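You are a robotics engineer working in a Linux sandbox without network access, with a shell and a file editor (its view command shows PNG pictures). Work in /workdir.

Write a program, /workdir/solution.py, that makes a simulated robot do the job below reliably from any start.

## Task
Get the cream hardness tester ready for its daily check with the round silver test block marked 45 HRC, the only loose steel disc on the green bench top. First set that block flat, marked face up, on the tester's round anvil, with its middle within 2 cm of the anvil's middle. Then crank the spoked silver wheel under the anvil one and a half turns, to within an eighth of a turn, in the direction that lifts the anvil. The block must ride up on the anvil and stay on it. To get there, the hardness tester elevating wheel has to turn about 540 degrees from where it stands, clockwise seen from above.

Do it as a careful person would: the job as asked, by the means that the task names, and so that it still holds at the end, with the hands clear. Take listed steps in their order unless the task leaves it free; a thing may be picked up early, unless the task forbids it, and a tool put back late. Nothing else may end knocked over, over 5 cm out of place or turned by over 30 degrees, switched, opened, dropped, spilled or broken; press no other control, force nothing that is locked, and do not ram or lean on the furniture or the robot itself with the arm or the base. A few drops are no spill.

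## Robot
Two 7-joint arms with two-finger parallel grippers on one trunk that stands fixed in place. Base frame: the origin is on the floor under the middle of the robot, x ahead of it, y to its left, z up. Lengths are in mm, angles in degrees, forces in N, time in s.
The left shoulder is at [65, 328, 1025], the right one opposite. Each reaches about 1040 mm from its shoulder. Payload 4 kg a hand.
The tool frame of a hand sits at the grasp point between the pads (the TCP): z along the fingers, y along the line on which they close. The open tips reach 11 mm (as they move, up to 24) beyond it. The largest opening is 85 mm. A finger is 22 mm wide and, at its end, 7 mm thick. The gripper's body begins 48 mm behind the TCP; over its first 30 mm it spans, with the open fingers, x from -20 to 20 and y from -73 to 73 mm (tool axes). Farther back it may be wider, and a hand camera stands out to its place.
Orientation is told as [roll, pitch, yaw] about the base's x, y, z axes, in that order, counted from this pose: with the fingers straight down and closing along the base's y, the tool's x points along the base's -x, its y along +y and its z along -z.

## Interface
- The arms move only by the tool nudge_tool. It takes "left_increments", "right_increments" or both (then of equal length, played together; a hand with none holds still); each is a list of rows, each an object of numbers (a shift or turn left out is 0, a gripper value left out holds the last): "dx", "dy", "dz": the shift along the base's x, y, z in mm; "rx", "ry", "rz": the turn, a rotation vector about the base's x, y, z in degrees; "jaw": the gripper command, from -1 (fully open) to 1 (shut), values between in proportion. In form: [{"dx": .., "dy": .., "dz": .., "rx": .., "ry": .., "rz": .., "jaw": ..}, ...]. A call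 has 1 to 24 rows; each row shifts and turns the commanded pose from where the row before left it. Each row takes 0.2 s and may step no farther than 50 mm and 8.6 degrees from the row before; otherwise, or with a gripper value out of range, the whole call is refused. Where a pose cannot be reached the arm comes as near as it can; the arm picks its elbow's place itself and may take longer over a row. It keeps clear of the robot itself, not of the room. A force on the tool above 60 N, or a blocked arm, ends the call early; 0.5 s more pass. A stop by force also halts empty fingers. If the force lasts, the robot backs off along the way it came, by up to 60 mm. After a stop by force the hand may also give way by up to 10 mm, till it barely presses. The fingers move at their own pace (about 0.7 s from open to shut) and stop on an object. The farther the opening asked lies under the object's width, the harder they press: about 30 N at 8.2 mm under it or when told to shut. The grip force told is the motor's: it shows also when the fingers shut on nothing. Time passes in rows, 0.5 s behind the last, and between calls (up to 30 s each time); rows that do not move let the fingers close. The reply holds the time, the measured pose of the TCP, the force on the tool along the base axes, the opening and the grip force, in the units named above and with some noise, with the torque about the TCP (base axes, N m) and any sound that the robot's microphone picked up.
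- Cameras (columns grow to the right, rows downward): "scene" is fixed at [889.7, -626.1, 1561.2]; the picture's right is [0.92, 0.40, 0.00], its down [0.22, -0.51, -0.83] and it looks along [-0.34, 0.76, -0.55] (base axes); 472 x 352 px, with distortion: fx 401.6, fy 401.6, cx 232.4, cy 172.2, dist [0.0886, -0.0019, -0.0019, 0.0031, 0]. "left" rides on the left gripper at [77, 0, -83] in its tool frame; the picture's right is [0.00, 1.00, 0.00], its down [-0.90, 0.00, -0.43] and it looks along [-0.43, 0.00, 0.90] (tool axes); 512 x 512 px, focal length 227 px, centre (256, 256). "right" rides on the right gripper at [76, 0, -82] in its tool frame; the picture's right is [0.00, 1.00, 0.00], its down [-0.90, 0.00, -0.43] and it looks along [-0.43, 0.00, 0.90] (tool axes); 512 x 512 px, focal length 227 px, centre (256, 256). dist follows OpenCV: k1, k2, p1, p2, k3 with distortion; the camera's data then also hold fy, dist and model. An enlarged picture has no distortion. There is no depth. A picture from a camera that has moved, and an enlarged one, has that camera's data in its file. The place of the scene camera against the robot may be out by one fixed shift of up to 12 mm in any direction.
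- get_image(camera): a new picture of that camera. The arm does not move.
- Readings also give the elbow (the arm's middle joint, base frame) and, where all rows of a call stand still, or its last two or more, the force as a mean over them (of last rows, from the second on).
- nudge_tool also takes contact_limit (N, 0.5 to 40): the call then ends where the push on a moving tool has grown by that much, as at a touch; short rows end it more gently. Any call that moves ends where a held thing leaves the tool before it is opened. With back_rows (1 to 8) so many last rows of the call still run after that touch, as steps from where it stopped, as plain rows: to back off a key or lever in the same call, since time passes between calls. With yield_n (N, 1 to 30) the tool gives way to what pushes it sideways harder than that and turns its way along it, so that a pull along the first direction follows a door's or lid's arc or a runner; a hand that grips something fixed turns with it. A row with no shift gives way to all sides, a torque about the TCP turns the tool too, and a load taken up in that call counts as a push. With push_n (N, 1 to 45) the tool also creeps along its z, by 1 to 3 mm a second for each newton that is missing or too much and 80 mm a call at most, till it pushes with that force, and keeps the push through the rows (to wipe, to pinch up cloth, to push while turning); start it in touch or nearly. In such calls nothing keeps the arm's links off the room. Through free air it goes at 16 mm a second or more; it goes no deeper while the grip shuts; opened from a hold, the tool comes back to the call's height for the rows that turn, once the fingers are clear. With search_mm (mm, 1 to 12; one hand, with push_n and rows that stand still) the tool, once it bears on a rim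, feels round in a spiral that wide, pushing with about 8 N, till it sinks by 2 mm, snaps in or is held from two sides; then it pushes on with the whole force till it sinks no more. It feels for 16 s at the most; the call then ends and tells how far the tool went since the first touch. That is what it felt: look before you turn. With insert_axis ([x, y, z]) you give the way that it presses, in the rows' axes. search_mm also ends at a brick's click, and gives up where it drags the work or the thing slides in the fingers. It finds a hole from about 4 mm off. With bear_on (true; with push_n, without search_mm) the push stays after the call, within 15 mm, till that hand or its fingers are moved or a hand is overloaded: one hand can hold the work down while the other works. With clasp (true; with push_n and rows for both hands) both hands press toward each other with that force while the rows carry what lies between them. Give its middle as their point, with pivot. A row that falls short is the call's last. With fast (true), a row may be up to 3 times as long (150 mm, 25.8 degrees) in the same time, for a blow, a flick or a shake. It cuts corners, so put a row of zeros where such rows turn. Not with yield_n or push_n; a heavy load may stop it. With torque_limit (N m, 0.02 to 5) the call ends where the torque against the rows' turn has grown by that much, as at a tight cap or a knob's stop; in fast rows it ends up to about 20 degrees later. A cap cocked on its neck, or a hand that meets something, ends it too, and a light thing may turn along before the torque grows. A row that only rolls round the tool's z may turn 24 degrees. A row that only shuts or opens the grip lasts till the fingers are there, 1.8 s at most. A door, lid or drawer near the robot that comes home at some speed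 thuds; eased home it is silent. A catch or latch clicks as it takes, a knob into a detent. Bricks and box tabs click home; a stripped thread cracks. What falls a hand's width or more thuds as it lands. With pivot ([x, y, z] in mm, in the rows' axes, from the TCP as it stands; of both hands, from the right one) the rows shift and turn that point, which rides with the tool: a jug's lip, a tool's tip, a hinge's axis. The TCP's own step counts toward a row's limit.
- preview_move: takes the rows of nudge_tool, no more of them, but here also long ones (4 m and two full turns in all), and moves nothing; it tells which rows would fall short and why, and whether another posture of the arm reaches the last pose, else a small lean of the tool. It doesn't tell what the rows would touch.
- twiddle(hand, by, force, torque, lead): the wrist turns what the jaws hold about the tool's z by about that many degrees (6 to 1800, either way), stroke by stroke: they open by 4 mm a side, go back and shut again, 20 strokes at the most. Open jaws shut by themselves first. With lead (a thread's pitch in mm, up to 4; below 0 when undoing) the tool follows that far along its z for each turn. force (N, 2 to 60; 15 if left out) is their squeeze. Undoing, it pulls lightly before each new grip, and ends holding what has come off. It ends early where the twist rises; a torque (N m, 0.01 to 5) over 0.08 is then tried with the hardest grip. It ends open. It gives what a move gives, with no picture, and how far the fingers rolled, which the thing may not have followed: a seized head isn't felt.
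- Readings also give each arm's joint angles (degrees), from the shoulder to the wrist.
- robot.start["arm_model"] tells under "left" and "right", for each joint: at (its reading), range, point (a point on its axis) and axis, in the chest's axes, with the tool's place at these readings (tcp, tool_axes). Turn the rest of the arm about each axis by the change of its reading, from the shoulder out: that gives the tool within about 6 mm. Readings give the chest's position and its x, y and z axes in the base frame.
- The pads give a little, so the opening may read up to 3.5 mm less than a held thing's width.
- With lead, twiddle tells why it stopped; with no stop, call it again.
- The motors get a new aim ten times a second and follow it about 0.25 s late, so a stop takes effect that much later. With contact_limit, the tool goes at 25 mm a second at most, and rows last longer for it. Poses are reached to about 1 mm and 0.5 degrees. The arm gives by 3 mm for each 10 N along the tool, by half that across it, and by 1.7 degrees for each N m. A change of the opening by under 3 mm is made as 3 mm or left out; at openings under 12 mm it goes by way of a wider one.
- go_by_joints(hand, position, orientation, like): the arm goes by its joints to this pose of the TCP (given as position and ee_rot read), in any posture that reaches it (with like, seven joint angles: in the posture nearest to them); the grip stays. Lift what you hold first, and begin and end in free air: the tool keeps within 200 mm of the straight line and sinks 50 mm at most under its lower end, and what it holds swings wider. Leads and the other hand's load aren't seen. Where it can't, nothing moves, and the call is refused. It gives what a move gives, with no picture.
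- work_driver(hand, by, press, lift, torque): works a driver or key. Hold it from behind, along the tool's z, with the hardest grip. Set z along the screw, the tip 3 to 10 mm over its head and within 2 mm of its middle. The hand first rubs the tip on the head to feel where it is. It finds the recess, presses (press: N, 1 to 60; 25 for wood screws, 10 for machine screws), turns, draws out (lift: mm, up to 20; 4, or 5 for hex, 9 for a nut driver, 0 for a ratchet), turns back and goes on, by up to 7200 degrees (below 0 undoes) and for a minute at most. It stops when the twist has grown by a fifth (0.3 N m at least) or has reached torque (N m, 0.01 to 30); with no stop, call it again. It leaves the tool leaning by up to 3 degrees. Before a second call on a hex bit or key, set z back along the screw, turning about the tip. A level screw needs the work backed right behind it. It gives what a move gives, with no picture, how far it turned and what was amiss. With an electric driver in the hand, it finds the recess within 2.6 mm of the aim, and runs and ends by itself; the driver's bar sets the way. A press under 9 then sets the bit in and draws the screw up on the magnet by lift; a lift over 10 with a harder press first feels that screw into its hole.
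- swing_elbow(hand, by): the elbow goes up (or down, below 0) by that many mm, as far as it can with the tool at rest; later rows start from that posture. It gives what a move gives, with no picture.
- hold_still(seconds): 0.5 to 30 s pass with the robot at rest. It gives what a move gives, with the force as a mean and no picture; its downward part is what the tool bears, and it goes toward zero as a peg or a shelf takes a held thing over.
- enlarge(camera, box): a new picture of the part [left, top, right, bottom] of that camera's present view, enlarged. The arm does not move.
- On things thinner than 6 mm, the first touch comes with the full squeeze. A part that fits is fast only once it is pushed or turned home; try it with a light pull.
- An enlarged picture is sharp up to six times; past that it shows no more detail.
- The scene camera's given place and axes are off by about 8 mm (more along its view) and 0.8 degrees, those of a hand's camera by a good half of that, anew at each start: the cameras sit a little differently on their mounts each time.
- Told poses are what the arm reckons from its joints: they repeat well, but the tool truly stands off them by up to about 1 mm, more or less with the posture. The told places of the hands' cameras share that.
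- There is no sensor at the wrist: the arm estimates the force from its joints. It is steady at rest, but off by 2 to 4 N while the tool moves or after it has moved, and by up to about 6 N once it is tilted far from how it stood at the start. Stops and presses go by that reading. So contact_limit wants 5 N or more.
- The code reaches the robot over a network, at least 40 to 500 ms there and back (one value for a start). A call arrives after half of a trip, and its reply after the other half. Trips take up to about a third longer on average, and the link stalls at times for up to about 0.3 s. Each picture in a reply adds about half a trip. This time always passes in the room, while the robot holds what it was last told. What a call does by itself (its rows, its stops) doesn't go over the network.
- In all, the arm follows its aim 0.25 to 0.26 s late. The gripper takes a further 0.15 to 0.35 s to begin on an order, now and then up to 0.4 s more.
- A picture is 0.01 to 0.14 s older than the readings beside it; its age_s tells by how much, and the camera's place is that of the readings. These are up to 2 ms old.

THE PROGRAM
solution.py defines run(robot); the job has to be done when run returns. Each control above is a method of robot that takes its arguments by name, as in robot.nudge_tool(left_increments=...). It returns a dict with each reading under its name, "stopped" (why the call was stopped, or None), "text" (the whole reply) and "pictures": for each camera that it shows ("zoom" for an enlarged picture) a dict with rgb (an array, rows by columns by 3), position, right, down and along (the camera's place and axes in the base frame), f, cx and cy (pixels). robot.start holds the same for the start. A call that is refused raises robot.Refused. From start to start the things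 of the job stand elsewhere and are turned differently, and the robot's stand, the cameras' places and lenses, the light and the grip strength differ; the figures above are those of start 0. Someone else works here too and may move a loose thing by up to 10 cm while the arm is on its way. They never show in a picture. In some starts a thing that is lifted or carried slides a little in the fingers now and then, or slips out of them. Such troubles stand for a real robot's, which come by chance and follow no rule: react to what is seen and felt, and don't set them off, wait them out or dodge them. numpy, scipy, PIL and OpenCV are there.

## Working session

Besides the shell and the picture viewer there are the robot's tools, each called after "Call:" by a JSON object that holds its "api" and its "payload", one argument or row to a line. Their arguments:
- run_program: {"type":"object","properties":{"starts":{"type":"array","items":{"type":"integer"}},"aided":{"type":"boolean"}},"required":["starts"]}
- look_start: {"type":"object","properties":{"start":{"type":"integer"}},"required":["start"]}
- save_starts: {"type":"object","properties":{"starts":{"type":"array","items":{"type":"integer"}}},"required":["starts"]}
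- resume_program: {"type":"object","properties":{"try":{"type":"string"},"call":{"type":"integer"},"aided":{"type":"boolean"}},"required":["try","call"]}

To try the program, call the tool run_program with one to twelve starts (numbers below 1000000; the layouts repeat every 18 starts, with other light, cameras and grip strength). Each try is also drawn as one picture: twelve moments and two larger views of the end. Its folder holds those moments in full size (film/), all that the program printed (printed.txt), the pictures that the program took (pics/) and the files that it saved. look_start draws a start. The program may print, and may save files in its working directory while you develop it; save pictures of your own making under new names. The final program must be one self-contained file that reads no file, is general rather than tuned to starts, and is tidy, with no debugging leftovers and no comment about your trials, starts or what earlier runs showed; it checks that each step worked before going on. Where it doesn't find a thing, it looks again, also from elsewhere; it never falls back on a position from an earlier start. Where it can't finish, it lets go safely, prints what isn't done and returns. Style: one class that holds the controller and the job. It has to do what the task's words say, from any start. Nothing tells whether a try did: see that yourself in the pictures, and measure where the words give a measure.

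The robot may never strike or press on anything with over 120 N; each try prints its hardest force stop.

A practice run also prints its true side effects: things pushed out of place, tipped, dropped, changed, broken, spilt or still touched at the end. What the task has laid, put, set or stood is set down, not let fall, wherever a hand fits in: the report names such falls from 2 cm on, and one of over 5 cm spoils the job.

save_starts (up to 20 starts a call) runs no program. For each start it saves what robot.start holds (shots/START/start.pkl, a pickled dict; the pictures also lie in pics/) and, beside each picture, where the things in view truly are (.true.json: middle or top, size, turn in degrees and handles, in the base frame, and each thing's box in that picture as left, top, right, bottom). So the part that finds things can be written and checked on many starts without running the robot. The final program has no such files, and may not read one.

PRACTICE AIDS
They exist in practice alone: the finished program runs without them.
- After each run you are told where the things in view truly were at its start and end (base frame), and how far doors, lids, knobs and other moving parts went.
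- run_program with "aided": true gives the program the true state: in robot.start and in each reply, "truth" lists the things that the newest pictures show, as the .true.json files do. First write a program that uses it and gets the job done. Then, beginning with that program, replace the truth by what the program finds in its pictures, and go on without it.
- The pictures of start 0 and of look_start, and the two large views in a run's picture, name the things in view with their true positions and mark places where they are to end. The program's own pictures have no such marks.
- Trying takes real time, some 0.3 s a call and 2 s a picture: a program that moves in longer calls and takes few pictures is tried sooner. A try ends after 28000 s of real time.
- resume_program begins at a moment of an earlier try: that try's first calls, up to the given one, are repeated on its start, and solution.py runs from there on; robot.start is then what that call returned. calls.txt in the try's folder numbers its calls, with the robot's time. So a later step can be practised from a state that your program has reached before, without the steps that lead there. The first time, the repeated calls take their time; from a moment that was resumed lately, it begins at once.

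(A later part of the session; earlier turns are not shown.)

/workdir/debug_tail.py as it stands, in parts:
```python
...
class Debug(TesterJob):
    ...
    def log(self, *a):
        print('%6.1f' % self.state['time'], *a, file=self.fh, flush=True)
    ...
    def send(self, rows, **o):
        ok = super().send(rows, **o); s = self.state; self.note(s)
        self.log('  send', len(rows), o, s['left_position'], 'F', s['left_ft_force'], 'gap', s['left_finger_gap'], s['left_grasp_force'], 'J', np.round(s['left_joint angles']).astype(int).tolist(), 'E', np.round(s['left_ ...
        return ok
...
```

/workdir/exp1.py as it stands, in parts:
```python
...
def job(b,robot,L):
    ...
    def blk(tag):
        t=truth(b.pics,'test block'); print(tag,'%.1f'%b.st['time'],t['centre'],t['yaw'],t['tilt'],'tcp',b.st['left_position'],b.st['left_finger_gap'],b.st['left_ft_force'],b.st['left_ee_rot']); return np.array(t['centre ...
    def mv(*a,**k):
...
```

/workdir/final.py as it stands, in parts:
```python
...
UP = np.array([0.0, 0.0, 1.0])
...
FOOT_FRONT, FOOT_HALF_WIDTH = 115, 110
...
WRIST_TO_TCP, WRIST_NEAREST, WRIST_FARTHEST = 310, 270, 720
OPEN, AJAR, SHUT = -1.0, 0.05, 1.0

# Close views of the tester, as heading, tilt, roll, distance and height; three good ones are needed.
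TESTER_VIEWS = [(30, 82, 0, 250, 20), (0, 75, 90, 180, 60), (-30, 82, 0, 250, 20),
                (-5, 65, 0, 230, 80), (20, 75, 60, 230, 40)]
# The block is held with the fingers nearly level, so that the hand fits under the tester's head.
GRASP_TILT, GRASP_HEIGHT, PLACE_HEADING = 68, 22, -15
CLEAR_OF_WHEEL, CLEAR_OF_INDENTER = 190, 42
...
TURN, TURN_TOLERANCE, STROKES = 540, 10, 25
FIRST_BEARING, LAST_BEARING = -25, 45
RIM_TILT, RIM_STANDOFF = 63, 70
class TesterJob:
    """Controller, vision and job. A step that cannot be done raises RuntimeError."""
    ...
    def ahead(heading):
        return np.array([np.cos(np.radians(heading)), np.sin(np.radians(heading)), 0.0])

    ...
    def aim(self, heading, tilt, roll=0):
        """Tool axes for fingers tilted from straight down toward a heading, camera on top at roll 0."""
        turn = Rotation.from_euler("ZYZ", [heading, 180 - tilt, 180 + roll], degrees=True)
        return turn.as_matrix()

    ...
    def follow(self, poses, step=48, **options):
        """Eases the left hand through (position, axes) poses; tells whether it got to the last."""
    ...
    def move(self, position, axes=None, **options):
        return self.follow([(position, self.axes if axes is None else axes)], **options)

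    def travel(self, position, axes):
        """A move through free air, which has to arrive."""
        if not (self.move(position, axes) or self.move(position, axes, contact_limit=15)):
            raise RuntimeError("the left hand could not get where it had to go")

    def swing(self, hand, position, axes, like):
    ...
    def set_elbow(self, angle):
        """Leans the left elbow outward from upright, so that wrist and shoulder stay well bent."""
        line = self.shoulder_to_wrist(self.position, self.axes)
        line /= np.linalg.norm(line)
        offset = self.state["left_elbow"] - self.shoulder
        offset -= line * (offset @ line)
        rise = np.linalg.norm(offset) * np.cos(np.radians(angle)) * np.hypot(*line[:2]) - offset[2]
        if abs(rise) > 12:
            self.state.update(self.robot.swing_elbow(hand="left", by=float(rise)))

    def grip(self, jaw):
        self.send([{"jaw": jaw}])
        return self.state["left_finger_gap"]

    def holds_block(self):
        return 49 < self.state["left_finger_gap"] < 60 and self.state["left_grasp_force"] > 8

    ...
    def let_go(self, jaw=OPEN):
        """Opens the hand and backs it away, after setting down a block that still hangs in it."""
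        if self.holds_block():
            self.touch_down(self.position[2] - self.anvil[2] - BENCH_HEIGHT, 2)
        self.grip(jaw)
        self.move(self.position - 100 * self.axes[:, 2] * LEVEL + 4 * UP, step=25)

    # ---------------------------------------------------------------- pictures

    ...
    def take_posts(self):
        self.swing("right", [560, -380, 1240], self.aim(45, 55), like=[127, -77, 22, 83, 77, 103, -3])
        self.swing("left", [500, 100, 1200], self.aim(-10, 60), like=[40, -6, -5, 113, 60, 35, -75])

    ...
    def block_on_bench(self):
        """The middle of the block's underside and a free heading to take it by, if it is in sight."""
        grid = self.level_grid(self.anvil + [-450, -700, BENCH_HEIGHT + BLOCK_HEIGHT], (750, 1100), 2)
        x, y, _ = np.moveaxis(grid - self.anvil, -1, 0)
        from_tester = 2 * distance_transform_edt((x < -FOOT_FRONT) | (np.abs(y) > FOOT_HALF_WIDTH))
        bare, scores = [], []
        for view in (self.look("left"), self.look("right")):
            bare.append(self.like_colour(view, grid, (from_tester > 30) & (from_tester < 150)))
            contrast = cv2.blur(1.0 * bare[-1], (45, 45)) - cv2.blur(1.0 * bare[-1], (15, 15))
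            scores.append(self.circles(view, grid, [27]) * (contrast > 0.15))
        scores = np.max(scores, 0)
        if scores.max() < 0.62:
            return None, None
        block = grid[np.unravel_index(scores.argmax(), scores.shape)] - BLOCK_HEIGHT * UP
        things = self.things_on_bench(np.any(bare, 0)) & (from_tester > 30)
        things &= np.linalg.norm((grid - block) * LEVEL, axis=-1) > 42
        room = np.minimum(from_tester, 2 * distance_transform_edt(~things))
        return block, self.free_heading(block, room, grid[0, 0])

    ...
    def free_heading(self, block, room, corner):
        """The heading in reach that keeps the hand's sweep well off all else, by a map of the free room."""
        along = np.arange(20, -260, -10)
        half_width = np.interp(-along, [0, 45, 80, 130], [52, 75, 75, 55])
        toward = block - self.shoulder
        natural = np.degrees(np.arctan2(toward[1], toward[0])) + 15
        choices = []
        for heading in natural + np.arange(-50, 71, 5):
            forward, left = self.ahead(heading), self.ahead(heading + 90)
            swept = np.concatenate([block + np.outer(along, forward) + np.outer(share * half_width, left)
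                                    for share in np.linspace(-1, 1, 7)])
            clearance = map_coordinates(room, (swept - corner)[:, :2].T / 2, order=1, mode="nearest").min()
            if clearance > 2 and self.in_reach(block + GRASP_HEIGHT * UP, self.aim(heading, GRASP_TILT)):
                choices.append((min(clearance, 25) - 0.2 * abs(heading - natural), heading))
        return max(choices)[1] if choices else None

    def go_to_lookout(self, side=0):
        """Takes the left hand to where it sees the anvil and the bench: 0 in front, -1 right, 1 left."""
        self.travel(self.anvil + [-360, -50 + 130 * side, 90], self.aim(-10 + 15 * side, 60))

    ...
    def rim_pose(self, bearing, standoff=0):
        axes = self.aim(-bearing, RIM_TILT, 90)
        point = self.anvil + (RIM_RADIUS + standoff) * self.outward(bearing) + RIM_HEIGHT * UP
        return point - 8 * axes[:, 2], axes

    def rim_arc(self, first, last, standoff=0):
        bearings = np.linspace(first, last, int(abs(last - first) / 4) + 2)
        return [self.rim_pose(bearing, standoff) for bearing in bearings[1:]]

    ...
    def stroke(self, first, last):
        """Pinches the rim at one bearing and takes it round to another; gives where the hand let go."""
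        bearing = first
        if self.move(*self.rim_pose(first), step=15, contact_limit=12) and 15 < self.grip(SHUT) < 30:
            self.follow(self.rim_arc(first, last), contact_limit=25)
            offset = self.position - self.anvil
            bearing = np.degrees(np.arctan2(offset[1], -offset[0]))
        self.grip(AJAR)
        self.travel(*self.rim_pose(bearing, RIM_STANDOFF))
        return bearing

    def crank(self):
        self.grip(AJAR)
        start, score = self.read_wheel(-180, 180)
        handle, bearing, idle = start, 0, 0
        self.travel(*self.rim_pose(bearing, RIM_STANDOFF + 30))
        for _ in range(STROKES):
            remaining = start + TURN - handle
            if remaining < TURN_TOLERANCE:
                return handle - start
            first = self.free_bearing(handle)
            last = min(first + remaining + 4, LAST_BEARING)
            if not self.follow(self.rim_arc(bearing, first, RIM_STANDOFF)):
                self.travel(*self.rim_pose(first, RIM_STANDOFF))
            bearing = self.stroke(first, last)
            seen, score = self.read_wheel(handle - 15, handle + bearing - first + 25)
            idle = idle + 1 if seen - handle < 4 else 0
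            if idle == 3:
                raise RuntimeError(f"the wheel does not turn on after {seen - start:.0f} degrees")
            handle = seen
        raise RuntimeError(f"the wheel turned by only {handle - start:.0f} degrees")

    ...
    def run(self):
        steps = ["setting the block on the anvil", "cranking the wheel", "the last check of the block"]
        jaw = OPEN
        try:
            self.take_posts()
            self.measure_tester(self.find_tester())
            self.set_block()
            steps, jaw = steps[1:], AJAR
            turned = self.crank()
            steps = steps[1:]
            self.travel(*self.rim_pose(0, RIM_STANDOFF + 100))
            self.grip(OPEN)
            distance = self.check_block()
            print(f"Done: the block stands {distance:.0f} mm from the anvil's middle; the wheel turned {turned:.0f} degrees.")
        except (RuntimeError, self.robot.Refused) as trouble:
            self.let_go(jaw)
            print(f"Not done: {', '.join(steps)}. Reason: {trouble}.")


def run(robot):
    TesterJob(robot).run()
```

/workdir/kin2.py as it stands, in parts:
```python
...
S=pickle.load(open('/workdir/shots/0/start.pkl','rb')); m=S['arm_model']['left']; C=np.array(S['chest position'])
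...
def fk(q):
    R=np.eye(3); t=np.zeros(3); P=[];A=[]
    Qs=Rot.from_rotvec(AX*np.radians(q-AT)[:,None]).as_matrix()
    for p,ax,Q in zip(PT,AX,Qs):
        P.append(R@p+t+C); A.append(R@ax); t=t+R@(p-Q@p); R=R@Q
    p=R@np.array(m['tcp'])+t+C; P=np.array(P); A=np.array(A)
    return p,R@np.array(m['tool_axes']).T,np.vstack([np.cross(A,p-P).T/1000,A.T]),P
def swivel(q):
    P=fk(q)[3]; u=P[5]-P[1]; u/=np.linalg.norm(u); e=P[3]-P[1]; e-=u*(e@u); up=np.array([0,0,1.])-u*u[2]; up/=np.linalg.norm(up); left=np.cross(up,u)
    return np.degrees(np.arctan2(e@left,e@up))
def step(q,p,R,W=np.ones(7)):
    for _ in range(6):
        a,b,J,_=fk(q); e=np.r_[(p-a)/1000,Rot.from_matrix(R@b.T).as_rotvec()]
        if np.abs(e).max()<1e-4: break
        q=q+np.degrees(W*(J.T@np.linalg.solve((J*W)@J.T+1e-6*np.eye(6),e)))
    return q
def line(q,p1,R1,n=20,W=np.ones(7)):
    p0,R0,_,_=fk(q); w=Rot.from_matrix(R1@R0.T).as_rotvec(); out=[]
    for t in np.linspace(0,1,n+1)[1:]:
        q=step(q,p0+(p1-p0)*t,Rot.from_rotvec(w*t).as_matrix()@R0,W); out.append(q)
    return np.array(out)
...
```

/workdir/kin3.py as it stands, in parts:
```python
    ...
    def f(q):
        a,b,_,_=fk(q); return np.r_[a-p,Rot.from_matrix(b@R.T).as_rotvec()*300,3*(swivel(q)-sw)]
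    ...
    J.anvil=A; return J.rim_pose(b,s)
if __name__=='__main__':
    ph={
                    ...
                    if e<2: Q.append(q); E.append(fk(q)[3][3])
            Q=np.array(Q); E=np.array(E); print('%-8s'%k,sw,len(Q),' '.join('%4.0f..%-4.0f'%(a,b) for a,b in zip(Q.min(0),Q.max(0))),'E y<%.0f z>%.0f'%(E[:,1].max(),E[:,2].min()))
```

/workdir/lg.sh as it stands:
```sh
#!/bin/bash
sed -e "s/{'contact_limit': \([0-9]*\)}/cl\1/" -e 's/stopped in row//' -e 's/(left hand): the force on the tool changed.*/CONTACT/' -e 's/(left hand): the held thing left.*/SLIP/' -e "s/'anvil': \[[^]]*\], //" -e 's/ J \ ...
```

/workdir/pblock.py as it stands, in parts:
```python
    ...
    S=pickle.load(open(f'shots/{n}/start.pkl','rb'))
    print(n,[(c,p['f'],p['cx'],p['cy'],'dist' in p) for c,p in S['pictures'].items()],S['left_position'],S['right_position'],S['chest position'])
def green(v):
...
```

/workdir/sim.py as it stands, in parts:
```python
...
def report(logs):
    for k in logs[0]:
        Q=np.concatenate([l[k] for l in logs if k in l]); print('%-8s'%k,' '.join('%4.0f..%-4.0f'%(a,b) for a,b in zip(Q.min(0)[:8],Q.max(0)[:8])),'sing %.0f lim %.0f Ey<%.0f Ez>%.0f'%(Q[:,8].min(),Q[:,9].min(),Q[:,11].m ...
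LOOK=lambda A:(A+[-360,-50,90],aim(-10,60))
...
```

```bash
cd /workdir && cp final.py final_v1.py && cat > fake.py <<'E'
"""Kinematic stand-in: runs the real motion code of final.py with stubbed vision."""
import sys, importlib
from kin3 import *
import final
from final import *
class Refused(Exception): pass
class Fake:
    Refused=Refused
    def __init__(s):
        s.q=np.array(S['left_joint angles'],float); s.gap=85; s.phase='start'; s.log={}; s.want=50; s.floor=None; s.calls=0; s.trace=[]
        s.start=dict(S); s.start.update(s.reply())
    def rec(s):
        p,R,Jm,P=fk(s.q); lim=np.minimum(s.q-LO,HI-s.q); sing=min(np.hypot(s.q[5],abs(s.q[4])-90),np.hypot(s.q[1],abs(s.q[2])-90))
        s.log.setdefault(s.phase,[]).append(np.r_[s.q,swivel(s.q),sing,lim.min(),P[3]])
    def reply(s,stopped=None):
        p,R,_,P=fk(s.q); s.calls+=1; s.trace.append((s.phase,p.round(),s.q.round(),round(swivel(s.q))))
        return {'left_position':p.tolist(),'left_ee_rot':Rot.from_matrix(R*[-1,1,-1]).as_euler('xyz',degrees=True).tolist(),'left_elbow':P[3].tolist(),'left_finger_gap':s.gap,'left_grasp_force':30*(s.gap<60),'stopped':stopped,'left_joint angles':s.q.tolist()}
    def nudge_tool(s,left_increments,**o):
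        p,R,_,_=fk(s.q)
        for r in left_increments:
            if 'jaw' in r: s.gap=s.want if r['jaw']==1 else 42.5*(1-r['jaw'])
            d=np.array([r.get(k,0) for k in('dx','dy','dz')]); w=np.array([r.get(k,0) for k in('rx','ry','rz')])
            assert np.linalg.norm(d)<=50 and np.linalg.norm(w)<=8.6
            if o.get('contact_limit')==6 and p[2]<s.floor: return s.reply('contact')
            p=p+d; R=Rot.from_rotvec(w,degrees=True).as_matrix()@R
            if np.abs(d).max()+np.abs(w).max()>0: s.q=step(s.q,p,R); s.rec()
        return s.reply()
    def swing_elbow(s,hand,by):
        p,R,Jm,P=fk(s.q); z=P[3][2]+by
        for _ in range(80):
            _,_,Jm,P=fk(s.q); e=z-P[3][2]
            if abs(e)<2: break
            n=np.linalg.svd(Jm)[2][-1]; dz=fk(s.q+n)[3][3][2]-P[3][2]
            s.q=step(s.q+n*np.clip(e/dz,-6,6),p,R); s.rec()
        return s.reply()
    def go_by_joints(s,hand,position,orientation,like):
        if hand=='right': return {'right_position':position}
        R=Rot.from_euler('xyz',orientation,degrees=True).as_matrix()*[-1,1,-1]
        s.q=line(np.array(like,float),np.array(position,float),R,5)[-1]; s.rec(); return s.reply()
def make(Base):
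  class Job(Base):
    def setup(s,A,B,slips=0,spin=0): s.A=np.array(A,float); s.B=np.array(B,float); s.on=False; s.slips=slips; s.handle=spin; s.robot.floor=A[2]+22; s.robot.want=54; s.n=0
    def ph(s,p): s.robot.phase=p
    def look(s,*a): return None
    def find_tester(s): s.ph('find'); s.travel(s.position,s.aim(-10,60)); return s.A
    def locate(s,views,model,guess,span,step): return guess,0.9
    def trace(s,*a): return None
    def remounted(s,v,e): return v
    def fit_tester(s,v,t,g): return g,np.zeros(6)
    def measure_tester(s,g):
        s.ph('cal'); s.look=lambda *a:{'axes':np.eye(3)}; super().measure_tester(g)
    def marked_face_up(s,*a): return True
    def go_to_lookout(s,side=0): s.ph('look%d'%min(s.n,1)+'e'*(s.robot.want<30)); s.n+=1; super().go_to_lookout(side)
    def block_on_anvil(s,top): return (top+s.off if s.on else None),[]
    def block_on_bench(s):
        room=np.full((600,600),100.); c=s.A+[-450,-700,0]; x,y=np.mgrid[0:600,0:600]*2.; x+=-450; y+=-700
        room=2*distance_transform_edt((x<-FOOT_FRONT)|(np.abs(y)>FOOT_HALF_WIDTH))
        return s.bench_choice(room,c)
    def bench_choice(s,room,c):
        h=s.free_heading(s.B,room,c); s.h=h; return s.B,h
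    def grasp(s,*a,**k): s.ph('grasp'+'A'*s.on); return super().grasp(*a,**k)
    def carry(s,hold):
        s.ph('carry')
        if s.slips==1:
            s.slips=0; s.move(s.position+45*UP); s.robot.gap=0; return False
        return super().carry(hold)
    def centre_on_anvil(s,hold):
        s.ph('centre'); s.on=True; s.off=np.zeros(3)
        if s.slips==2: s.slips=0; s.off=np.array([-30,5,0.]); s.robot.gap=0; return
        super().centre_on_anvil(hold)
    def let_go(s,*a): s.ph('letgo'); super().let_go(*a)
    def crank(s): s.ph('torim'); s.robot.want=22; out=super().crank(); s.ph('home'); return out
    def stroke(s,a,b): s.ph('rim'); e=super().stroke(a,b); s.handle+=e-a-3; return e
    def read_wheel(s,*a): return s.handle if not hasattr(s,'rw') else s.rw(s.handle),0.6
    def fit_wheel(s,*a): return s.handle,0.6
  return Job
def report(logs):
    keys=list(dict.fromkeys(k for l in logs for k in l))
    for k in keys:
        Q=np.concatenate([l[k] for l in logs if k in l]); print('%-8s'%k,' '.join('%4.0f..%-4.0f'%(a,b) for a,b in zip(Q.min(0)[:8],Q.max(0)[:8])),'sing %.0f lim %.0f Ey<%.0f Ez>%.0f'%(Q[:,8].min(),Q[:,9].min(),Q[:,11].max(),Q[:,12].min()))
LAY=[((880,150),(-141,-267)),((880,150),(-114,-203)),((880,50),(-133,-220)),((880,100),(-146,-301)),((930,100),(-169,-251)),((880,100),(-181,-145)),((880,50),(-156,-153)),((830,150),(-178,-179)),((930,150),(-160,-210)),((930,50),(-176,-284)),((830,50),(-150,-250))]
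def one(a):
    (A,B),slips,spin=a; r=Fake(); j=make(final.TesterJob)(r); A=np.r_[A,1110.]; j.setup(A,A+np.r_[B,-260],slips,spin)
    import io,contextlib
    with contextlib.redirect_stdout(io.StringIO()) as f: j.run()
    return r.log,f.getvalue().strip(),getattr(j,'h',None),r.calls,r.trace
if __name__=='__main__':
    from multiprocessing import Pool
    for a in sys.argv[1:]: exec(a,final.__dict__)
    jobs=[(l,i%3,[0,-6,5][i%3]) for i,l in enumerate(LAY)]
    out=Pool(8).map(one,jobs)
    print([ (o[1][:40] if 'Not' in o[1] else 'ok',None if o[2] is None else round(o[2]),o[3]) for o in out]); report([o[0] for o in out])
E
python3 - <<'E'
import re
s=open('/workdir/final.py').read()
def rep(a,b):
    global s
    assert s.count(a)==1,(a,s.count(a)); s=s.replace(a,b)
rep('''TESTER_VIEWS = [(30, 82, 0, 250, 20), (0, 75, 90, 180, 60), (-30, 82, 0, 250, 20),''','''TESTER_VIEWS = [(-25, 82, 0, 250, 20), (0, 75, 90, 180, 60), (22, 82, 0, 250, 20),''')
rep('68, 22, -15','68, 22, -6')
rep('OPEN, AJAR, SHUT = -1.0, 0.05, 1.0','OPEN, AJAR, SHUT = -1.0, 0.05, 1.0\nELBOW_LEAN, ELBOW_LEAN_AT_RIM = 58, 100')
rep('FIRST_BEARING, LAST_BEARING = -25, 45','FIRST_BEARING, LAST_BEARING = -22, 44')
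rep('''    def travel(self, position, axes):
        """A move through free air, which has to arrive."""
        if not (self.move(position, axes) or self.move(position, axes, contact_limit=15)):
            raise RuntimeError("the left hand could not get where it had to go")
''','''    def travel(self, position, axes, lean=ELBOW_LEAN):
        """A move through free air, which has to arrive; then the elbow is put back to its lean."""
        if not (self.move(position, axes) or self.move(position, axes, contact_limit=15)):
            raise RuntimeError("the left hand could not get where it had to go")
        self.set_elbow(lean)
''')
rep('like=[40, -6, -5, 113, 60, 35, -75]','like=[-26, 38, -117, 111, 93, 87, -90]')
rep('''+ 4 * UP, step=25)
''','''+ 4 * UP, step=25)
        self.set_elbow(ELBOW_LEAN)
''')
rep('toward[0])) + 15','toward[0])) + 7')
rep('[-360, -50 + 130 * side, 90], self.aim(-10 + 15 * side, 60)','[-330, -60 + 130 * side, 60], self.aim(-10 + 15 * side, 62)')
rep('''                return None
            views.append(self.look("left", block + 20 * UP, 100))
            block, score''','''                return None
            if not views:
                self.set_elbow(ELBOW_LEAN)
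            views.append(self.look("left", block + 20 * UP, 100))
            block, score''')
rep('''        self.travel(*self.rim_pose(bearing, RIM_STANDOFF))
        return''','''        self.travel(*self.rim_pose(bearing, RIM_STANDOFF), ELBOW_LEAN_AT_RIM)
        return''')
rep('start, 0, 0\n        self.travel(*self.rim_pose(bearing, RIM_STANDOFF + 30))','start, 10, 0\n        self.travel(*self.rim_pose(bearing, RIM_STANDOFF + 30), ELBOW_LEAN_AT_RIM)')
rep('self.travel(*self.rim_pose(first, RIM_STANDOFF))','self.travel(*self.rim_pose(first, RIM_STANDOFF), ELBOW_LEAN_AT_RIM)')
rep('self.rim_pose(0, RIM_STANDOFF + 100)','self.rim_pose(10, RIM_STANDOFF + 60)')
open('/workdir/final.py','w').write(s)
E
nproc; time python3 fake.py
```

```text
2
[('ok', -26, 105), ('ok', -12, 114), ('ok', -29, 115), ('ok', -31, 105), ('ok', -28, 115), ('ok', -23, 116), ('ok', 4, 104), ('ok', -24, 115), ('ok', -22, 116), ('ok', -32, 104), ('ok', -34, 115)]
start     -27..-27    38..38   -117..-117  111..111    93..93     87..87    -90..-90    58..58   sing 47 lim 30 Ey<458 Ez>1359
find      -27..-27    38..38   -117..-117  111..111    93..93     87..87    -90..-90    58..58   sing 47 lim 30 Ey<458 Ez>1359
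cal       -67..32     11..82   -122..-6     64..132    95..173    21..133  -125..-4      3..103  sing 26 lim -16 Ey<688 Ez>1091
look0     -23..31     40..63   -119..-67    66..117    99..135    75..122  -115..-85    58..74   sing 43 lim -5 Ey<452 Ez>1218
grasp     -22..28     41..80   -112..-58    67..132   100..159    43..98   -121..-89    57..69   sing 44 lim 13 Ey<448 Ez>1101
carry     -35..25     37..79    -89..-59    57..129   110..158    42..88   -125..-68    46..61   sing 37 lim 16 Ey<480 Ez>1109
centre    -21..4      49..64    -80..-68    46..90    110..122    45..63    -86..-59    54..68   sing 50 lim 44 Ey<454 Ez>1217
letgo     -26..13     45..74    -84..-63    48..130   111..154    44..83   -122..-62    50..68   sing 47 lim 15 Ey<477 Ez>1149
look1     -30..9      29..70   -113..-65    73..131    93..151    50..96   -122..-79    41..60   sing 32 lim 14 Ey<477 Ez>1177
torim     -43..2      40..92   -113..-64    92..128    99..145    48..106   -98..68     48..108  sing 43 lim 11 Ey<629 Ez>1017
rim       -56..22     71..94   -114..-79    45..123    70..143    27..116   -19..109    74..112  sing 27 lim 1 Ey<681 Ez>1001
home      -41..-10    53..86   -107..-75   100..133   123..142    52..109   -25..46     58..99   sing 54 lim 8 Ey<615 Ez>1057
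look1e    -32..5      41..58   -114..-75    95..133    99..136    58..104   -99..-14    58..73   sing 43 lim 12 Ey<520 Ez>1251
graspA    -29..-2     43..61   -101..-78    66..107   105..122    48..88    -94..-66    58..66   sing 44 lim 29 Ey<499 Ez>1234
real	0m4.395s
user	0m7.896s
sys	0m0.259s
```

```bash
cd /workdir && cat > t1.py <<'E'
from fake import *
import itertools
def cal(A,views,lean0,leans):
    r=Fake(); j=TesterJob(r); j.anvil=A
    r.q=ik(np.array([500,100,1200.]),aim(-10,60),lean0)[0]; j.state.update(r.reply())
    for i,((h,t,ro,d,z),l) in enumerate(zip(views,leans)):
        r.phase='v%d'%i; j.move(A-d*ahead(h)+z*UP,aim(h,t,ro))
        if l: j.set_elbow(l)
    r.phase='look'; j.go_to_lookout()
    return r.log
for views,leans in [([(-25,82,0,250,20),(0,75,90,180,60),(22,82,0,250,20)],(0,0,0)),
   ([(-25,82,0,250,20),(0,75,90,180,60),(22,82,0,250,20)],(58,58,0)),
   ([(22,82,0,250,20),(-25,82,0,250,20),(0,75,90,180,60)],(0,0,0)),
   ([(22,82,0,250,20),(-25,82,0,250,20),(0,75,90,180,60)],(58,58,58)),
   ([(22,82,0,250,20),(0,75,90,180,60),(-25,82,0,250,20)],(0,0,0)),
   ([(-25,82,0,250,20),(22,82,0,250,20),(0,75,90,180,60)],(0,0,0)),
   ([(0,75,90,180,60),(-25,82,0,250,20),(22,82,0,250,20)],(0,0,0)),
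   ([(-30,78,0,250,30),(-5,75,90,180,60),(15,78,0,250,30)],(58,58,58)),
   ]:
    print(views,leans); report([cal(A,views,58,leans) for A in AN])
E
python3 t1.py
```

```text
[(-25, 82, 0, 250, 20), (0, 75, 90, 180, 60), (22, 82, 0, 250, 20)] (0, 0, 0)
v0        -57..-27    39..82   -122..-102  112..132    95..148    47..86    -93..-62    59..103  sing 48 lim 13 Ey<686 Ez>1091
v1        -57..0      37..81   -117..-65    87..132   117..147    47..76    -89..-10    40..103  sing 38 lim 13 Ey<685 Ez>1094
v2        -22..32     37..66    -83..-65    64..114   117..144    64..126  -112..-11    40..69   sing 38 lim -9 Ey<434 Ez>1199
look      -23..31     41..66   -122..-69    66..117    99..143    75..125  -112..-80    58..86   sing 44 lim -8 Ey<452 Ez>1203
[(-25, 82, 0, 250, 20), (0, 75, 90, 180, 60), (22, 82, 0, 250, 20)] (58, 58, 0)
v0        -67..-27    39..82   -122..-81   112..132    95..173    27..86   -125..-62    58..103  sing 48 lim 2 Ey<688 Ez>1091
v1        -67..20     11..53    -92..-6     87..132   110..173    21..90   -125..-4      3..58   sing 26 lim 2 Ey<621 Ez>1284
v2        -22..30     46..72    -92..-78    64..114   124..153    70..133  -103..-5     58..78   sing 46 lim -16 Ey<455 Ez>1158
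look      -23..29     41..72   -130..-84    66..117    99..152    75..133  -102..-75    58..99   sing 44 lim -16 Ey<452 Ez>1162
[(22, 82, 0, 250, 20), (-25, 82, 0, 250, 20), (0, 75, 90, 180, 60)] (0, 0, 0)
v0        -25..36     33..60   -115..-54    64..112    94..125    87..111  -123..-91    42..57   sing 33 lim 6 Ey<450 Ez>1242
v1        -68..35     34..59    -89..-54    67..135   115..174    27..110  -133..-106   36..58   sing 36 lim 1 Ey<619 Ez>1247
v2        -67..23     11..53    -89..-8     88..132   107..174    22..57   -133..-23     4..58   sing 27 lim 1 Ey<616 Ez>1282
look      -60..24    -38..44   -100..-8     88..117   -68..119    11..95   -101..40    -58..58   sing 24 lim 22 Ey<450 Ez>1330
[(22, 82, 0, 250, 20), (-25, 82, 0, 250, 20), (0, 75, 90, 180, 60)] (58, 58, 58)
v0        -25..36     33..64   -115..-54    64..112    94..135    87..122  -123..-91    42..58   sing 33 lim -5 Ey<450 Ez>1213
v1        -67..31     49..66   -103..-66    67..135   127..174    27..122  -125..-91    57..81   sing 49 lim -5 Ey<678 Ez>1203
v2        -67..21     11..53    -92..-5     87..132   110..173    21..90   -125..-4      3..58   sing 26 lim 2 Ey<621 Ez>1285
look      -23..7      40..56   -118..-78    87..117    99..128    70..111   -99..-5     58..77   sing 43 lim 6 Ey<455 Ez>1265
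[(22, 82, 0, 250, 20), (0, 75, 90, 180, 60), (-25, 82, 0, 250, 20)] (0, 0, 0)
v0        -25..36     33..60   -115..-54    64..112    94..125    87..111  -123..-91    42..57   sing 33 lim 6 Ey<450 Ez>1242
v1        -13..36     21..59    -60..-49    64..114   112..127    48..110  -122..-16    21..47   sing 39 lim 7 Ey<370 Ez>1243
v2        -66..7      19..66    -99..-50    88..132   112..156    32..65   -115..-16    20..76   sing 26 lim 13 Ey<664 Ez>1200
look      -65..2      10..64   -113..-78    95..133    84..153    35..96   -117..-88    13..75   sing 19 lim 12 Ey<653 Ez>1214
[(-25, 82, 0, 250, 20), (22, 82, 0, 250, 20), (0, 75, 90, 180, 60)] (0, 0, 0)
v0        -57..-27    39..82   -122..-102  112..132    95..148    47..86    -93..-62    59..103  sing 48 lim 13 Ey<686 Ez>1091
v1        -55..31     59..82   -116..-75    64..135   136..154    50..130  -109..-64    64..102  sing 59 lim -13 Ey<678 Ez>1091
v2        -23..31     41..72    -89..-72    64..114   119..153    70..130  -106..-5     46..79   sing 42 lim -13 Ey<448 Ez>1161
look      -23..2      40..54   -115..-75    87..117    99..128    70..95    -99..-6     46..77   sing 41 lim 22 Ey<452 Ez>1277
[(0, 75, 90, 180, 60), (-25, 82, 0, 250, 20), (22, 82, 0, 250, 20)] (0, 0, 0)
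v0        -27..-1     37..48   -117..-71    87..113    94..127    67..87    -89..-8     45..58   sing 37 lim 30 Ey<457 Ez>1311
v1        -56..-2     40..84   -119..-71    87..132   119..147    49..80    -86..-8     46..106  sing 40 lim 13 Ey<683 Ez>1075
v2        -54..31     62..84   -118..-78    64..135   137..156    52..132  -106..-61    67..105  sing 62 lim -15 Ey<676 Ez>1076
look      -23..30     41..73   -128..-79    66..117    99..155    75..131  -105..-73    59..102  sing 44 lim -14 Ey<452 Ez>1154
[(-30, 78, 0, 250, 30), (-5, 75, 90, 180, 60), (15, 78, 0, 250, 30)] (58, 58, 58)
v0        -74..-28    39..84   -125..-82   106..127    95..176     9..87   -127..-39    58..111  sing 39 lim -1 Ey<703 Ez>1072
v1        -73..69      9..51    -95..89     91..125   115..235     9..82   -186..-4    -58..58   sing 26 lim -60 Ey<627 Ez>1292
v2        -31..88     46..69    -95..89     78..118   122..235   -11..128  -269..-5    -65..78   sing 46 lim -94 Ey<493 Ez>1181
look      -21..104    10..58   -117..107    80..117    99..229   -34..115  -267..-88   -58..71   sing 17 lim -92 Ey<441 Ez>1254
```

```bash
cd /workdir && cat > t1.py <<'E'
from fake import *
import itertools
def cal(A,views,lean0,leans):
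    r=Fake(); j=TesterJob(r); j.anvil=A
    r.q=ik(np.array([500,100,1200.]),aim(-10,60),lean0)[0]; j.state.update(r.reply())
    for i,((o,h,t,ro),l) in enumerate(zip(views,leans)):
        r.phase='v%d'%i; j.move(A+o,aim(h,t,ro))
        if l: j.set_elbow(l)
    r.phase='look'; j.go_to_lookout()
    return r.log
Rr=((-215,-125,20),10,80,0); M=((-180,0,60),0,75,90); L=((-215,115,20),-10,80,0)
R2=((-215,-125,20),12,80,0); L2=((-205,110,20),-12,82,0); M2=((-180,-20,60),0,75,90)
for views,leans in [([L,M,Rr],(58,58,58)),([Rr,M,L],(58,58,58)),([Rr,L,M],(58,58,58)),([L,Rr,M],(58,58,58)),([M,L,Rr],(58,58,58)),([L2,R2,M2],(58,58,58)),
   ]:
    print(views,leans); report([cal(A,views,58,leans) for A in AN])
E
python3 t1.py
```

```text
[((-215, 115, 20), -10, 80, 0), ((-180, 0, 60), 0, 75, 90), ((-215, -125, 20), 10, 80, 0)] (58, 58, 58)
v0        -56..-27    39..71   -118..-82   112..133    94..151    50..87   -114..-83    58..85   sing 47 lim 12 Ey<631 Ez>1170
v1        -56..5      21..52    -93..-44    87..133   114..151    40..90   -113..-4     21..58   sing 29 lim 12 Ey<586 Ez>1288
v2        -22..28     46..72    -92..-68    70..113   124..152    70..122  -112..-5     58..80   sing 46 lim -5 Ey<455 Ez>1162
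look      -23..26     40..61   -117..-69    73..117    99..134    75..110  -112..-86    58..69   sing 43 lim 7 Ey<452 Ez>1235
[((-215, -125, 20), 10, 80, 0), ((-180, 0, 60), 0, 75, 90), ((-215, 115, 20), -10, 80, 0)] (58, 58, 58)
v0        -25..31     35..62   -115..-59    70..112    94..135    85..110  -119..-91    44..58   sing 35 lim 7 Ey<451 Ez>1227
v1        -23..27     32..62    -92..-60    70..113   116..135    55..110  -112..-4     37..58   sing 35 lim 7 Ey<456 Ez>1228
v2        -56..-3     46..80   -119..-78    87..133   124..151    50..100  -114..-5     58..103  sing 47 lim 12 Ey<632 Ez>1103
look      -55..2      16..51   -113..-83    95..133    87..148    49..96   -114..-88    21..58   sing 21 lim 12 Ey<579 Ez>1292
[((-215, -125, 20), 10, 80, 0), ((-215, 115, 20), -10, 80, 0), ((-180, 0, 60), 0, 75, 90)] (58, 58, 58)
v0        -25..31     35..62   -115..-59    70..112    94..135    85..110  -119..-91    44..58   sing 35 lim 7 Ey<451 Ez>1227
v1        -56..26     47..61   -102..-68    73..133   129..151    50..110  -114..-101   56..72   sing 47 lim 7 Ey<620 Ez>1232
v2        -56..5      21..53    -93..-44    87..133   114..151    40..90   -113..-4     21..59   sing 29 lim 12 Ey<586 Ez>1283
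look      -23..7      40..56   -118..-78    87..117    99..128    70..112   -99..-5     58..77   sing 43 lim 5 Ey<455 Ez>1265
[((-215, 115, 20), -10, 80, 0), ((-215, -125, 20), 10, 80, 0), ((-180, 0, 60), 0, 75, 90)] (58, 58, 58)
v0        -56..-27    39..71   -118..-82   112..133    94..151    50..87   -114..-83    58..85   sing 47 lim 12 Ey<631 Ez>1170
v1        -53..29     41..61    -93..-65    70..133   122..150    52..110  -122..-101   45..58   sing 42 lim 7 Ey<576 Ez>1234
v2        -23..27     32..61    -92..-58    70..113   116..135    55..110  -112..-4     37..58   sing 35 lim 7 Ey<456 Ez>1234
look      -23..7      40..56   -118..-78    87..117    99..128    70..112   -99..-5     58..77   sing 43 lim 5 Ey<456 Ez>1266
[((-180, 0, 60), 0, 75, 90), ((-215, 115, 20), -10, 80, 0), ((-215, -125, 20), 10, 80, 0)] (58, 58, 58)
v0        -27..-1     37..52   -117..-71    87..113    94..128    67..90    -89..-4     45..58   sing 37 lim 27 Ey<457 Ez>1287
v1        -56..-3     46..80   -118..-78    87..133   124..151    50..99   -114..-5     58..102  sing 46 lim 12 Ey<632 Ez>1104
v2        -53..29     41..61    -93..-66    70..133   122..150    52..110  -122..-101   45..58   sing 42 lim 7 Ey<576 Ez>1233
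look      -23..26     40..60   -117..-67    73..117    99..133    75..110  -112..-87    56..68   sing 43 lim 7 Ey<452 Ez>1242
[((-205, 110, 20), -12, 82, 0), ((-215, -125, 20), 12, 80, 0), ((-180, -20, 60), 0, 75, 90)] (58, 58, 58)
v0        -55..-27    39..73   -118..-81   112..132    95..157    48..87   -116..-83    58..86   sing 47 lim 13 Ey<637 Ez>1153
v1        -52..30     42..62    -90..-65    67..132   121..156    50..112  -122..-100   45..58   sing 43 lim 5 Ey<579 Ez>1230
v2        -19..29     33..61    -91..-57    68..111   116..134    57..112  -112..-4     38..58   sing 36 lim 5 Ey<437 Ez>1231
look      -23..7      40..56   -119..-77    85..117    99..128    71..112   -99..-4     58..77   sing 44 lim 5 Ey<452 Ez>1264
```

```bash
cd /workdir && cat > t1.py <<'E'
from fake import *
import itertools
def cal(A,views,lean0,leans):
    r=Fake(); j=TesterJob(r); j.anvil=A
    r.q=ik(np.array([500,100,1200.]),aim(-10,60),lean0)[0]; j.state.update(r.reply())
    for i,((o,h,t,ro),l) in enumerate(zip(views,leans)):
        r.phase='v%d'%i; j.move(A+o,aim(h,t,ro))
        if l: j.set_elbow(l)
    r.phase='look'; j.go_to_lookout()
    return r.log
def V(h,t,r,d,z): return (-d*ahead(h)+z*UP,h,t,r)
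M=V(0,75,90,180,60)
for views,leans in [([V(-22,82,0,240,20),V(20,82,0,240,20),M],(58,58,58)),([M,V(-22,82,0,240,20),V(20,82,0,240,20)],(58,58,58)),
  ([M,V(-22,84,0,230,20),V(18,80,0,230,20)],(58,58,58)), ([V(0,62,90,180,70),V(-22,84,0,230,20),V(18,84,0,230,20)],(58,58,58)),
   ]:
    print(leans); report([cal(A,views,58,leans) for A in AN])
E
python3 t1.py
```

```text
(58, 58, 58)
v0        -62..-27    39..79   -120..-81   112..133    95..166    34..86   -120..-70    58..96   sing 47 lim 9 Ey<665 Ez>1113
v1        -60..31     37..63    -90..-60    68..134   116..165    37..120  -128..-102   39..58   sing 39 lim -3 Ey<599 Ez>1219
v2        -23..29     32..63    -92..-61    69..114   117..135    55..120  -115..-4     37..58   sing 35 lim -3 Ey<456 Ez>1220
look      -23..7      40..56   -118..-78    87..117    99..128    69..112   -99..-5     57..77   sing 43 lim 5 Ey<456 Ez>1265
(58, 58, 58)
v0        -27..-1     37..52   -117..-71    87..113    94..128    67..90    -89..-4     45..58   sing 37 lim 27 Ey<457 Ez>1287
v1        -62..-3     46..86   -122..-78    87..133   124..166    34..90   -120..-5     58..111  sing 46 lim 9 Ey<665 Ez>1061
v2        -60..31     37..63    -90..-60    68..134   116..165    37..120  -128..-102   39..58   sing 39 lim -3 Ey<599 Ez>1219
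look      -23..28     41..62   -118..-68    70..117    99..135    75..120  -115..-85    58..73   sing 43 lim -3 Ey<452 Ez>1224
(58, 58, 58)
v0        -27..-1     37..52   -117..-71    87..113    94..128    67..90    -89..-4     45..58   sing 37 lim 27 Ey<457 Ez>1287
v1        -59..-3     46..88   -121..-78    87..132   124..171    36..90   -122..-5     58..112  sing 46 lim 4 Ey<662 Ez>1046
v2        -57..27     38..62    -87..-60    71..134   115..169    39..116  -127..-102   40..58   sing 41 lim 1 Ey<595 Ez>1229
look      -23..25     40..61   -117..-69    73..117    99..133    75..116  -114..-86    58..71   sing 44 lim 1 Ey<452 Ez>1235
(58, 58, 58)
v0        -27..-1     38..50   -117..-81    74..111    93..109    67..87    -89..15     55..64   sing 41 lim 30 Ey<461 Ez>1301
v1        -59..-2     43..86   -119..-79    74..132   105..171    36..82   -122..13     55..109  sing 43 lim 4 Ey<662 Ez>1058
v2        -57..28     40..63    -87..-60    73..134   120..169    40..119  -128..-103   42..58   sing 42 lim -2 Ey<596 Ez>1220
look      -23..25     41..62   -118..-68    75..117    99..137    75..119  -116..-86    58..72   sing 43 lim -2 Ey<452 Ez>1226
```

```bash
cd /workdir && cat > t2.py <<'E'
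from fake import *
def run(A,mode,sw,b0,b1):
    r=Fake(); j=TesterJob(r); j.anvil=A
    r.q=ik(A+[-330,-60,60],aim(-10,62),58)[0]; j.state.update(r.reply())
    r.phase='to'; j.move(*j.rim_pose(10,100)); j.set_elbow(sw); b=10
    for first in(28,b0,b0,b0+8,b0,28,b0,b0,b0+15,b0,b0):
        r.phase='rim'
        if mode=='mid' and b>10>first:
            j.follow(j.rim_arc(b,10,70)); j.set_elbow(sw); b=10
        j.follow(j.rim_arc(b,first,70))
        if mode=='start': j.set_elbow(sw)
        j.move(*j.rim_pose(first)); j.follow(j.rim_arc(first,b1)); j.move(*j.rim_pose(b1,70)); b=b1
        if mode=='end': j.set_elbow(sw)
    r.phase='home'; j.move(*j.rim_pose(10,130)); j.set_elbow(58); j.go_to_lookout()
    return {'rim':r.log['rim']}
for mode,sw in [('none',95),('none',105),('mid',100),('start',95),('start',105),('end',110)]:
    print(mode,sw); report([run(A,mode,sw,-22,44) for A in AN])
E
python3 t2.py
```

```text
none 95
rim       -57..72     28..91   -110..92     45..125  -106..147   -80..118   -23..175   -83..108  sing 7 lim -1 Ey<681 Ez>1022
none 105
rim       -57..74     26..98   -119..92     45..125   -99..156   -66..123   -25..164   -86..118  sing 7 lim -6 Ey<681 Ez>973
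mid 100
rim       -55..22     77..94   -114..-96    45..125    83..154    40..122   -10..106    87..113  sing 41 lim -5 Ey<679 Ez>998
start 95
rim       -55..22     72..94   -115..-85    45..125    81..154    36..124   -19..106    76..113  sing 36 lim -7 Ey<680 Ez>998
start 105
rim       -53..23     78..102  -125..-92    45..125    87..164    46..129   -14..105    85..126  sing 47 lim -12 Ey<673 Ez>944
end 110
rim       -55..22     77..101  -124..-87    45..125    77..151    35..120   -14..107    82..124  sing 35 lim -3 Ey<680 Ez>950
```

```bash
cd /workdir && sed -i '/^for mode,sw in/,$d' t2.py && cat >> t2.py <<'E'
for mode,sw,a,b in [('start',98,-33,29),('start',102,-32,30),('mid',98,-33,29),('start',95,-33,29)]:
    print(mode,sw,a,b); logs=[]
    for A in AN:
        bs=np.degrees(np.arctan2(328-A[1],A[0]-65)); logs.append(run(A,mode,sw,bs+a,bs+b))
    report(logs)
for mode,sw,a,b in [('start',98,-18,45),('mid',98,-18,45)]:
    print(mode,sw,a,b); report([run(A,mode,sw,a,b) for A in AN])
E
python3 t2.py
```

```text
start 98 -33 29
rim       -55..15     74..96   -117..-88    58..125    88..155    40..125   -17..100    79..115  sing 40 lim -8 Ey<679 Ez>985
start 102 -32 30
rim       -54..14     76..99   -121..-91    60..125    89..158    44..127   -15..103    82..121  sing 44 lim -10 Ey<676 Ez>962
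mid 98 -33 29
rim       -55..14     76..94   -113..-95    58..125    87..151    38..121   -11..100    86..111  sing 39 lim -4 Ey<680 Ez>1002
start 95 -33 29
rim       -55..14     72..94   -113..-86    58..125    86..153    36..124   -19..101    77..111  sing 37 lim -7 Ey<680 Ez>1003
start 98 -18 45
rim       -55..18     73..97   -118..-88    53..125    81..156    39..124   -18..109    79..117  sing 39 lim -7 Ey<680 Ez>982
mid 98 -18 45
rim       -55..18     74..93   -114..-95    53..125    79..151    35..120   -10..109    83..112  sing 37 lim -3 Ey<680 Ez>1006
```

```bash
cd /workdir && for r in runs/01[01]_* runs/00[6-9]_*; do [ -f $r/log.txt ] && echo $r $(grep -o "'block': \[[^]]*\]" $r/log.txt | sed "s/'block': //" | uniq | head -5); done; ./lg.sh 011_start17 | sed -n 1,60p | cut -c1-170
```

```text
runs/010_start0 [739.0, -117.0, 868.0, 0] [696.0, -99.0, 868.0, 0] [652.0, -173.0, 868.0, 0] [652.0, -172.0, 868.0, 0] [668.0, -127.0, 868.0, 0]
runs/010_start5 [734.0, -201.0, 868.0, 0] [703.0, -188.0, 868.0, 0] [694.0, 61.0, 868.0, 0] [697.0, 61.0, 868.0, 0] [839.0, 112.0, 1130.0, 5]
runs/011_start0 [739.0, -117.0, 868.0, 0] [740.0, -116.0, 868.0, 0] [741.0, -116.0, 868.0, 0] [741.0, -115.0, 868.0, 0] [838.0, 159.0, 1128.0, 0]
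runs/011_start13 [724.0, -103.0, 868.0, 0] [840.0, 59.0, 1128.0, 0] [880.0, 48.0, 1128.0, 0] [880.0, 48.0, 1130.0, 0] [880.0, 48.0, 1131.0, 0]
runs/011_start14 [695.0, -70.0, 868.0, 0] [838.0, 110.0, 1129.0, 3] [923.0, 87.0, 1128.0, 0]
runs/011_start15 [652.0, -29.0, 868.0, 0]
runs/011_start16 [770.0, -60.0, 868.0, 0] [770.0, -59.0, 868.0, 0] [890.0, 161.0, 1128.0, 0] [931.0, 151.0, 1128.0, 0] [931.0, 151.0, 1130.0, 0]
runs/011_start17 [757.0, -128.0, 868.0, 0] [758.0, -128.0, 868.0, 0] [748.0, 148.0, 868.0, 0] [748.0, 149.0, 868.0, 0] [738.0, 129.0, 868.0, 0]
runs/011_start19 [766.0, -53.0, 868.0, 0] [839.0, 160.0, 1128.0, 0] [879.0, 150.0, 1128.0, 0] [879.0, 150.0, 1130.0, 0] [879.0, 150.0, 1131.0, 0]
runs/011_start20 [721.0, -104.0, 868.0, 0] [666.0, -106.0, 868.0, 0] [840.0, 110.0, 1128.0, 0] [879.0, 100.0, 1128.0, 0] [879.0, 100.0, 1130.0, 0]
runs/011_start21 [744.0, -118.0, 868.0, 0] [744.0, -119.0, 868.0, 0] [752.0, -121.0, 868.0, 0] [752.0, -122.0, 868.0, 0] [839.0, 161.0, 1128.0, 0]
runs/011_start22 [747.0, -170.0, 868.0, 0] [747.0, -171.0, 868.0, 0] [840.0, 62.0, 1128.0, 0] [880.0, 51.0, 1128.0, 0] [880.0, 51.0, 1130.0, 0]
runs/008_start3
runs/008_start4
runs/008_start5
runs/009_start0
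runs/009_start5
 20.1 send 1 {} [500.2, 100.5, 1199.7] F [0.5, -0.8, 0.2] gap 85.0 0.1 
 20.1 find_tester -> [ 935. 103. 1116.] 
 25.7 send 9 {} [718.1, -22.8, 1136.5] F [-1.5, -0.2, 0.1] gap 85.0 0.0 
 25.7 locate -> ([ 924.67 98.67 1115.67], 0.63) 
 31.3 send 20 {} [754.9, 103.7, 1175.2] F [-1.0, -0.3, -1.4] gap 85.0 0.1 
 31.3 locate -> ([ 927.33 98. 1113.67], 0.56) 
 36.3 send 18 {} [718.9, 227.7, 1136.6] F [1.4, -1.2, -1.0] gap 85.0 0.1 
 36.3 locate -> ([ 927.33 104.67 1115. ], 0.63) 
 36.3 locate -> ([ 932.23 99.37 1114.38], 0.67) 
 36.3 measure_tester -> None ('[ 931.23 100.37 1110.71]', '[ 1.67 -0.21 6.85 -0.1 -0. 0.17]', '[-1.41 1.81 3.19 0. 0. 0. ]', {'block': [757.0, -128.0, 868.0, 0], 'wheel':
 40.3 send 8 {} [570.7, 50.6, 1200.3] F [0.5, -1.3, -0.4] gap 85.0 0.1 
 40.3 locate -> ([ 891.98 99.62 1110.71], 0.18) 
 40.3 block_on_anvil -> (None, ..) {'block': [757.0, -128.0, 868.0, 0], 'wheel': -0.0} 
 40.3 block_on_bench -> ([ 755.23 -125.63 850.71], -18.31) {'block': [757.0, -128.0, 868.0, 0], 'wheel': -0.0} 
 44.4 send 10 {} [651.5, -91.5, 972.8] F [1.1, 0.1, -0.7] gap 85.0 0.0 
 44.4 locate -> ([ 758.4 -127.79 850.71], 0.88) 
 48.9 send 3 cl12 [687.2, -104.3, 892.7] F [0.9, -1.3, -0.6] gap 85.0 0.0 
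 48.9 locate -> ([ 759.57 -128.29 850.71], 0.89) 
 53.1 send 9 cl12 [759.1, -128.1, 872.2] F [0.1, -0.7, 0.3] gap 85.0 0.1 
 55.3 send 1 {} [759.2, -128.5, 872.4] F [-1.7, 0.8, 0.7] gap 54.2 30.3 
 55.3 locate -> ([ 758.4 -128.13 850.71], 0.91) 
 55.3 marked_face_up -> True 
 55.3 grasp -> [-20.44 -0.21 7.31] {'block': [758.0, -128.0, 868.0, 0], 'wheel': -0.0} 
 59.7 send 17 {} [749.1, 149.8, 917.8] F [0.8, -1.1, -8.2] gap 54.2 30.3 
 61.5 send 13 {} [748.8, 149.1, 1098.9] F [1.7, -1.3, -1.7] gap 39.9 2.0 6 SLIP
 61.5 carry -> False {'block': [748.0, 148.0, 868.0, 0], 'wheel': -0.0} 
 63.5 send 1 {} [748.7, 148.9, 1098.4] F [1.8, -1.6, -0.1] gap 85.0 0.1 
 65.4 send 6 {} [658.4, 173.0, 1102.8] F [1.6, -0.9, -0.7] gap 85.0 0.1 
 65.4 let_go -> None 
 67.8 send 6 {} [572.2, 50.6, 1200.9] F [0.6, -1.1, -1.8] gap 85.0 0.0 
 67.8 locate -> ([ 890.98 97.62 1110.71], 0.18) 
 67.8 block_on_anvil -> (None, ..) {'block': [748.0, 148.0, 868.0, 0], 'wheel': -0.0} 
 67.8 block_on_bench -> ([747.23 148.37 850.71], 0.25) {'block': [748.0, 148.0, 868.0, 0], 'wheel': -0.0} 
 71.7 send 9 {} [637.0, 147.7, 972.5] F [0.1, -1.7, -0.3] gap 85.0 0.0 
 71.7 locate -> ([749.73 148.87 850.71], 0.81) 
 76.2 send 3 cl12 [674.9, 148.7, 893.1] F [0.0, -1.6, 0.1] gap 85.0 0.2 
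 76.2 locate -> ([750.23 149.04 850.71], 0.82) 
 80.5 send 9 cl12 [749.7, 148.9, 872.5] F [-1.4, -0.8, -1.6] gap 85.0 0.0 
 82.5 send 1 {} [749.8, 148.7, 872.7] F [-1.3, -1.2, -1.3] gap 55.6 30.7 
 82.5 locate -> ([749.73 148.87 850.71], 0.91) 
 82.5 marked_face_up -> True 
 82.5 grasp -> [-20.47 -0.17 8.03] {'block': [748.0, 149.0, 868.0, 0], 'wheel': -0.0} 
 84.7 send 6 {} [748.6, 149.8, 917.6] F [-0.5, -1.3, -7.9] gap 55.6 30.0 
 86.4 send 13 {} [747.9, 149.7, 1016.0] F [2.2, -1.4, -0.6] gap 0.0 25.1 4 SLIP
 86.4 carry -> False {'block': [738.0, 129.0, 868.0, 0], 'wheel': -0.0} 
 88.1 send 1 {} [747.9, 149.8, 1016.0] F [2.2, -1.5, -0.5] gap 85.0 0.0 
 89.9 send 6 {} [658.3, 173.9, 1020.3] F [2.1, -0.7, -1.0] gap 85.0 0.1 
 89.9 let_go -> None 
 93.6 send 8 {} [572.2, 51.2, 1200.3] F [-0.5, -0.8, -2.0] gap 85.0 0.0 
 93.6 locate -> ([ 891.98 99.62 1110.71], 0.19) 
 93.6 block_on_anvil -> (None, ..) {'block': [738.0, 129.0, 868.0, 0], 'wheel': -0.0} 
 93.6 block_on_bench -> ([737.23 130.37 850.71], -1.38) {'block': [738.0, 129.0, 868.0, 0], 'wheel': -0.0} 
 97.6 send 9 {} [626.5, 132.5, 972.6] F [-2.4, -1.5, 0.4] gap 85.0 0.0 
 97.6 locate -> ([739.73 129.21 850.71], 0.83) 
 102.2 send 3 cl12 [665.3, 131.3, 893.0] F [-1.2, 0.4, -0.5] gap 85.0 0.1 
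 102.2 locate -> ([740.23 129.04 850.71], 0.83) 
 107.2 send 9 cl12 [739.2, 128.1, 872.7] F [0.0, -0.5, -0.3] gap 85.0 0.1 
 109.2 send 1 {} [739.5, 128.4, 873.1] F [-0.3, -0.3, -0.1] gap 54.9 30.6 
 109.2 locate -> ([739.4 128.21 850.71], 0.9) 
 109.2 marked_face_up -> True 
```

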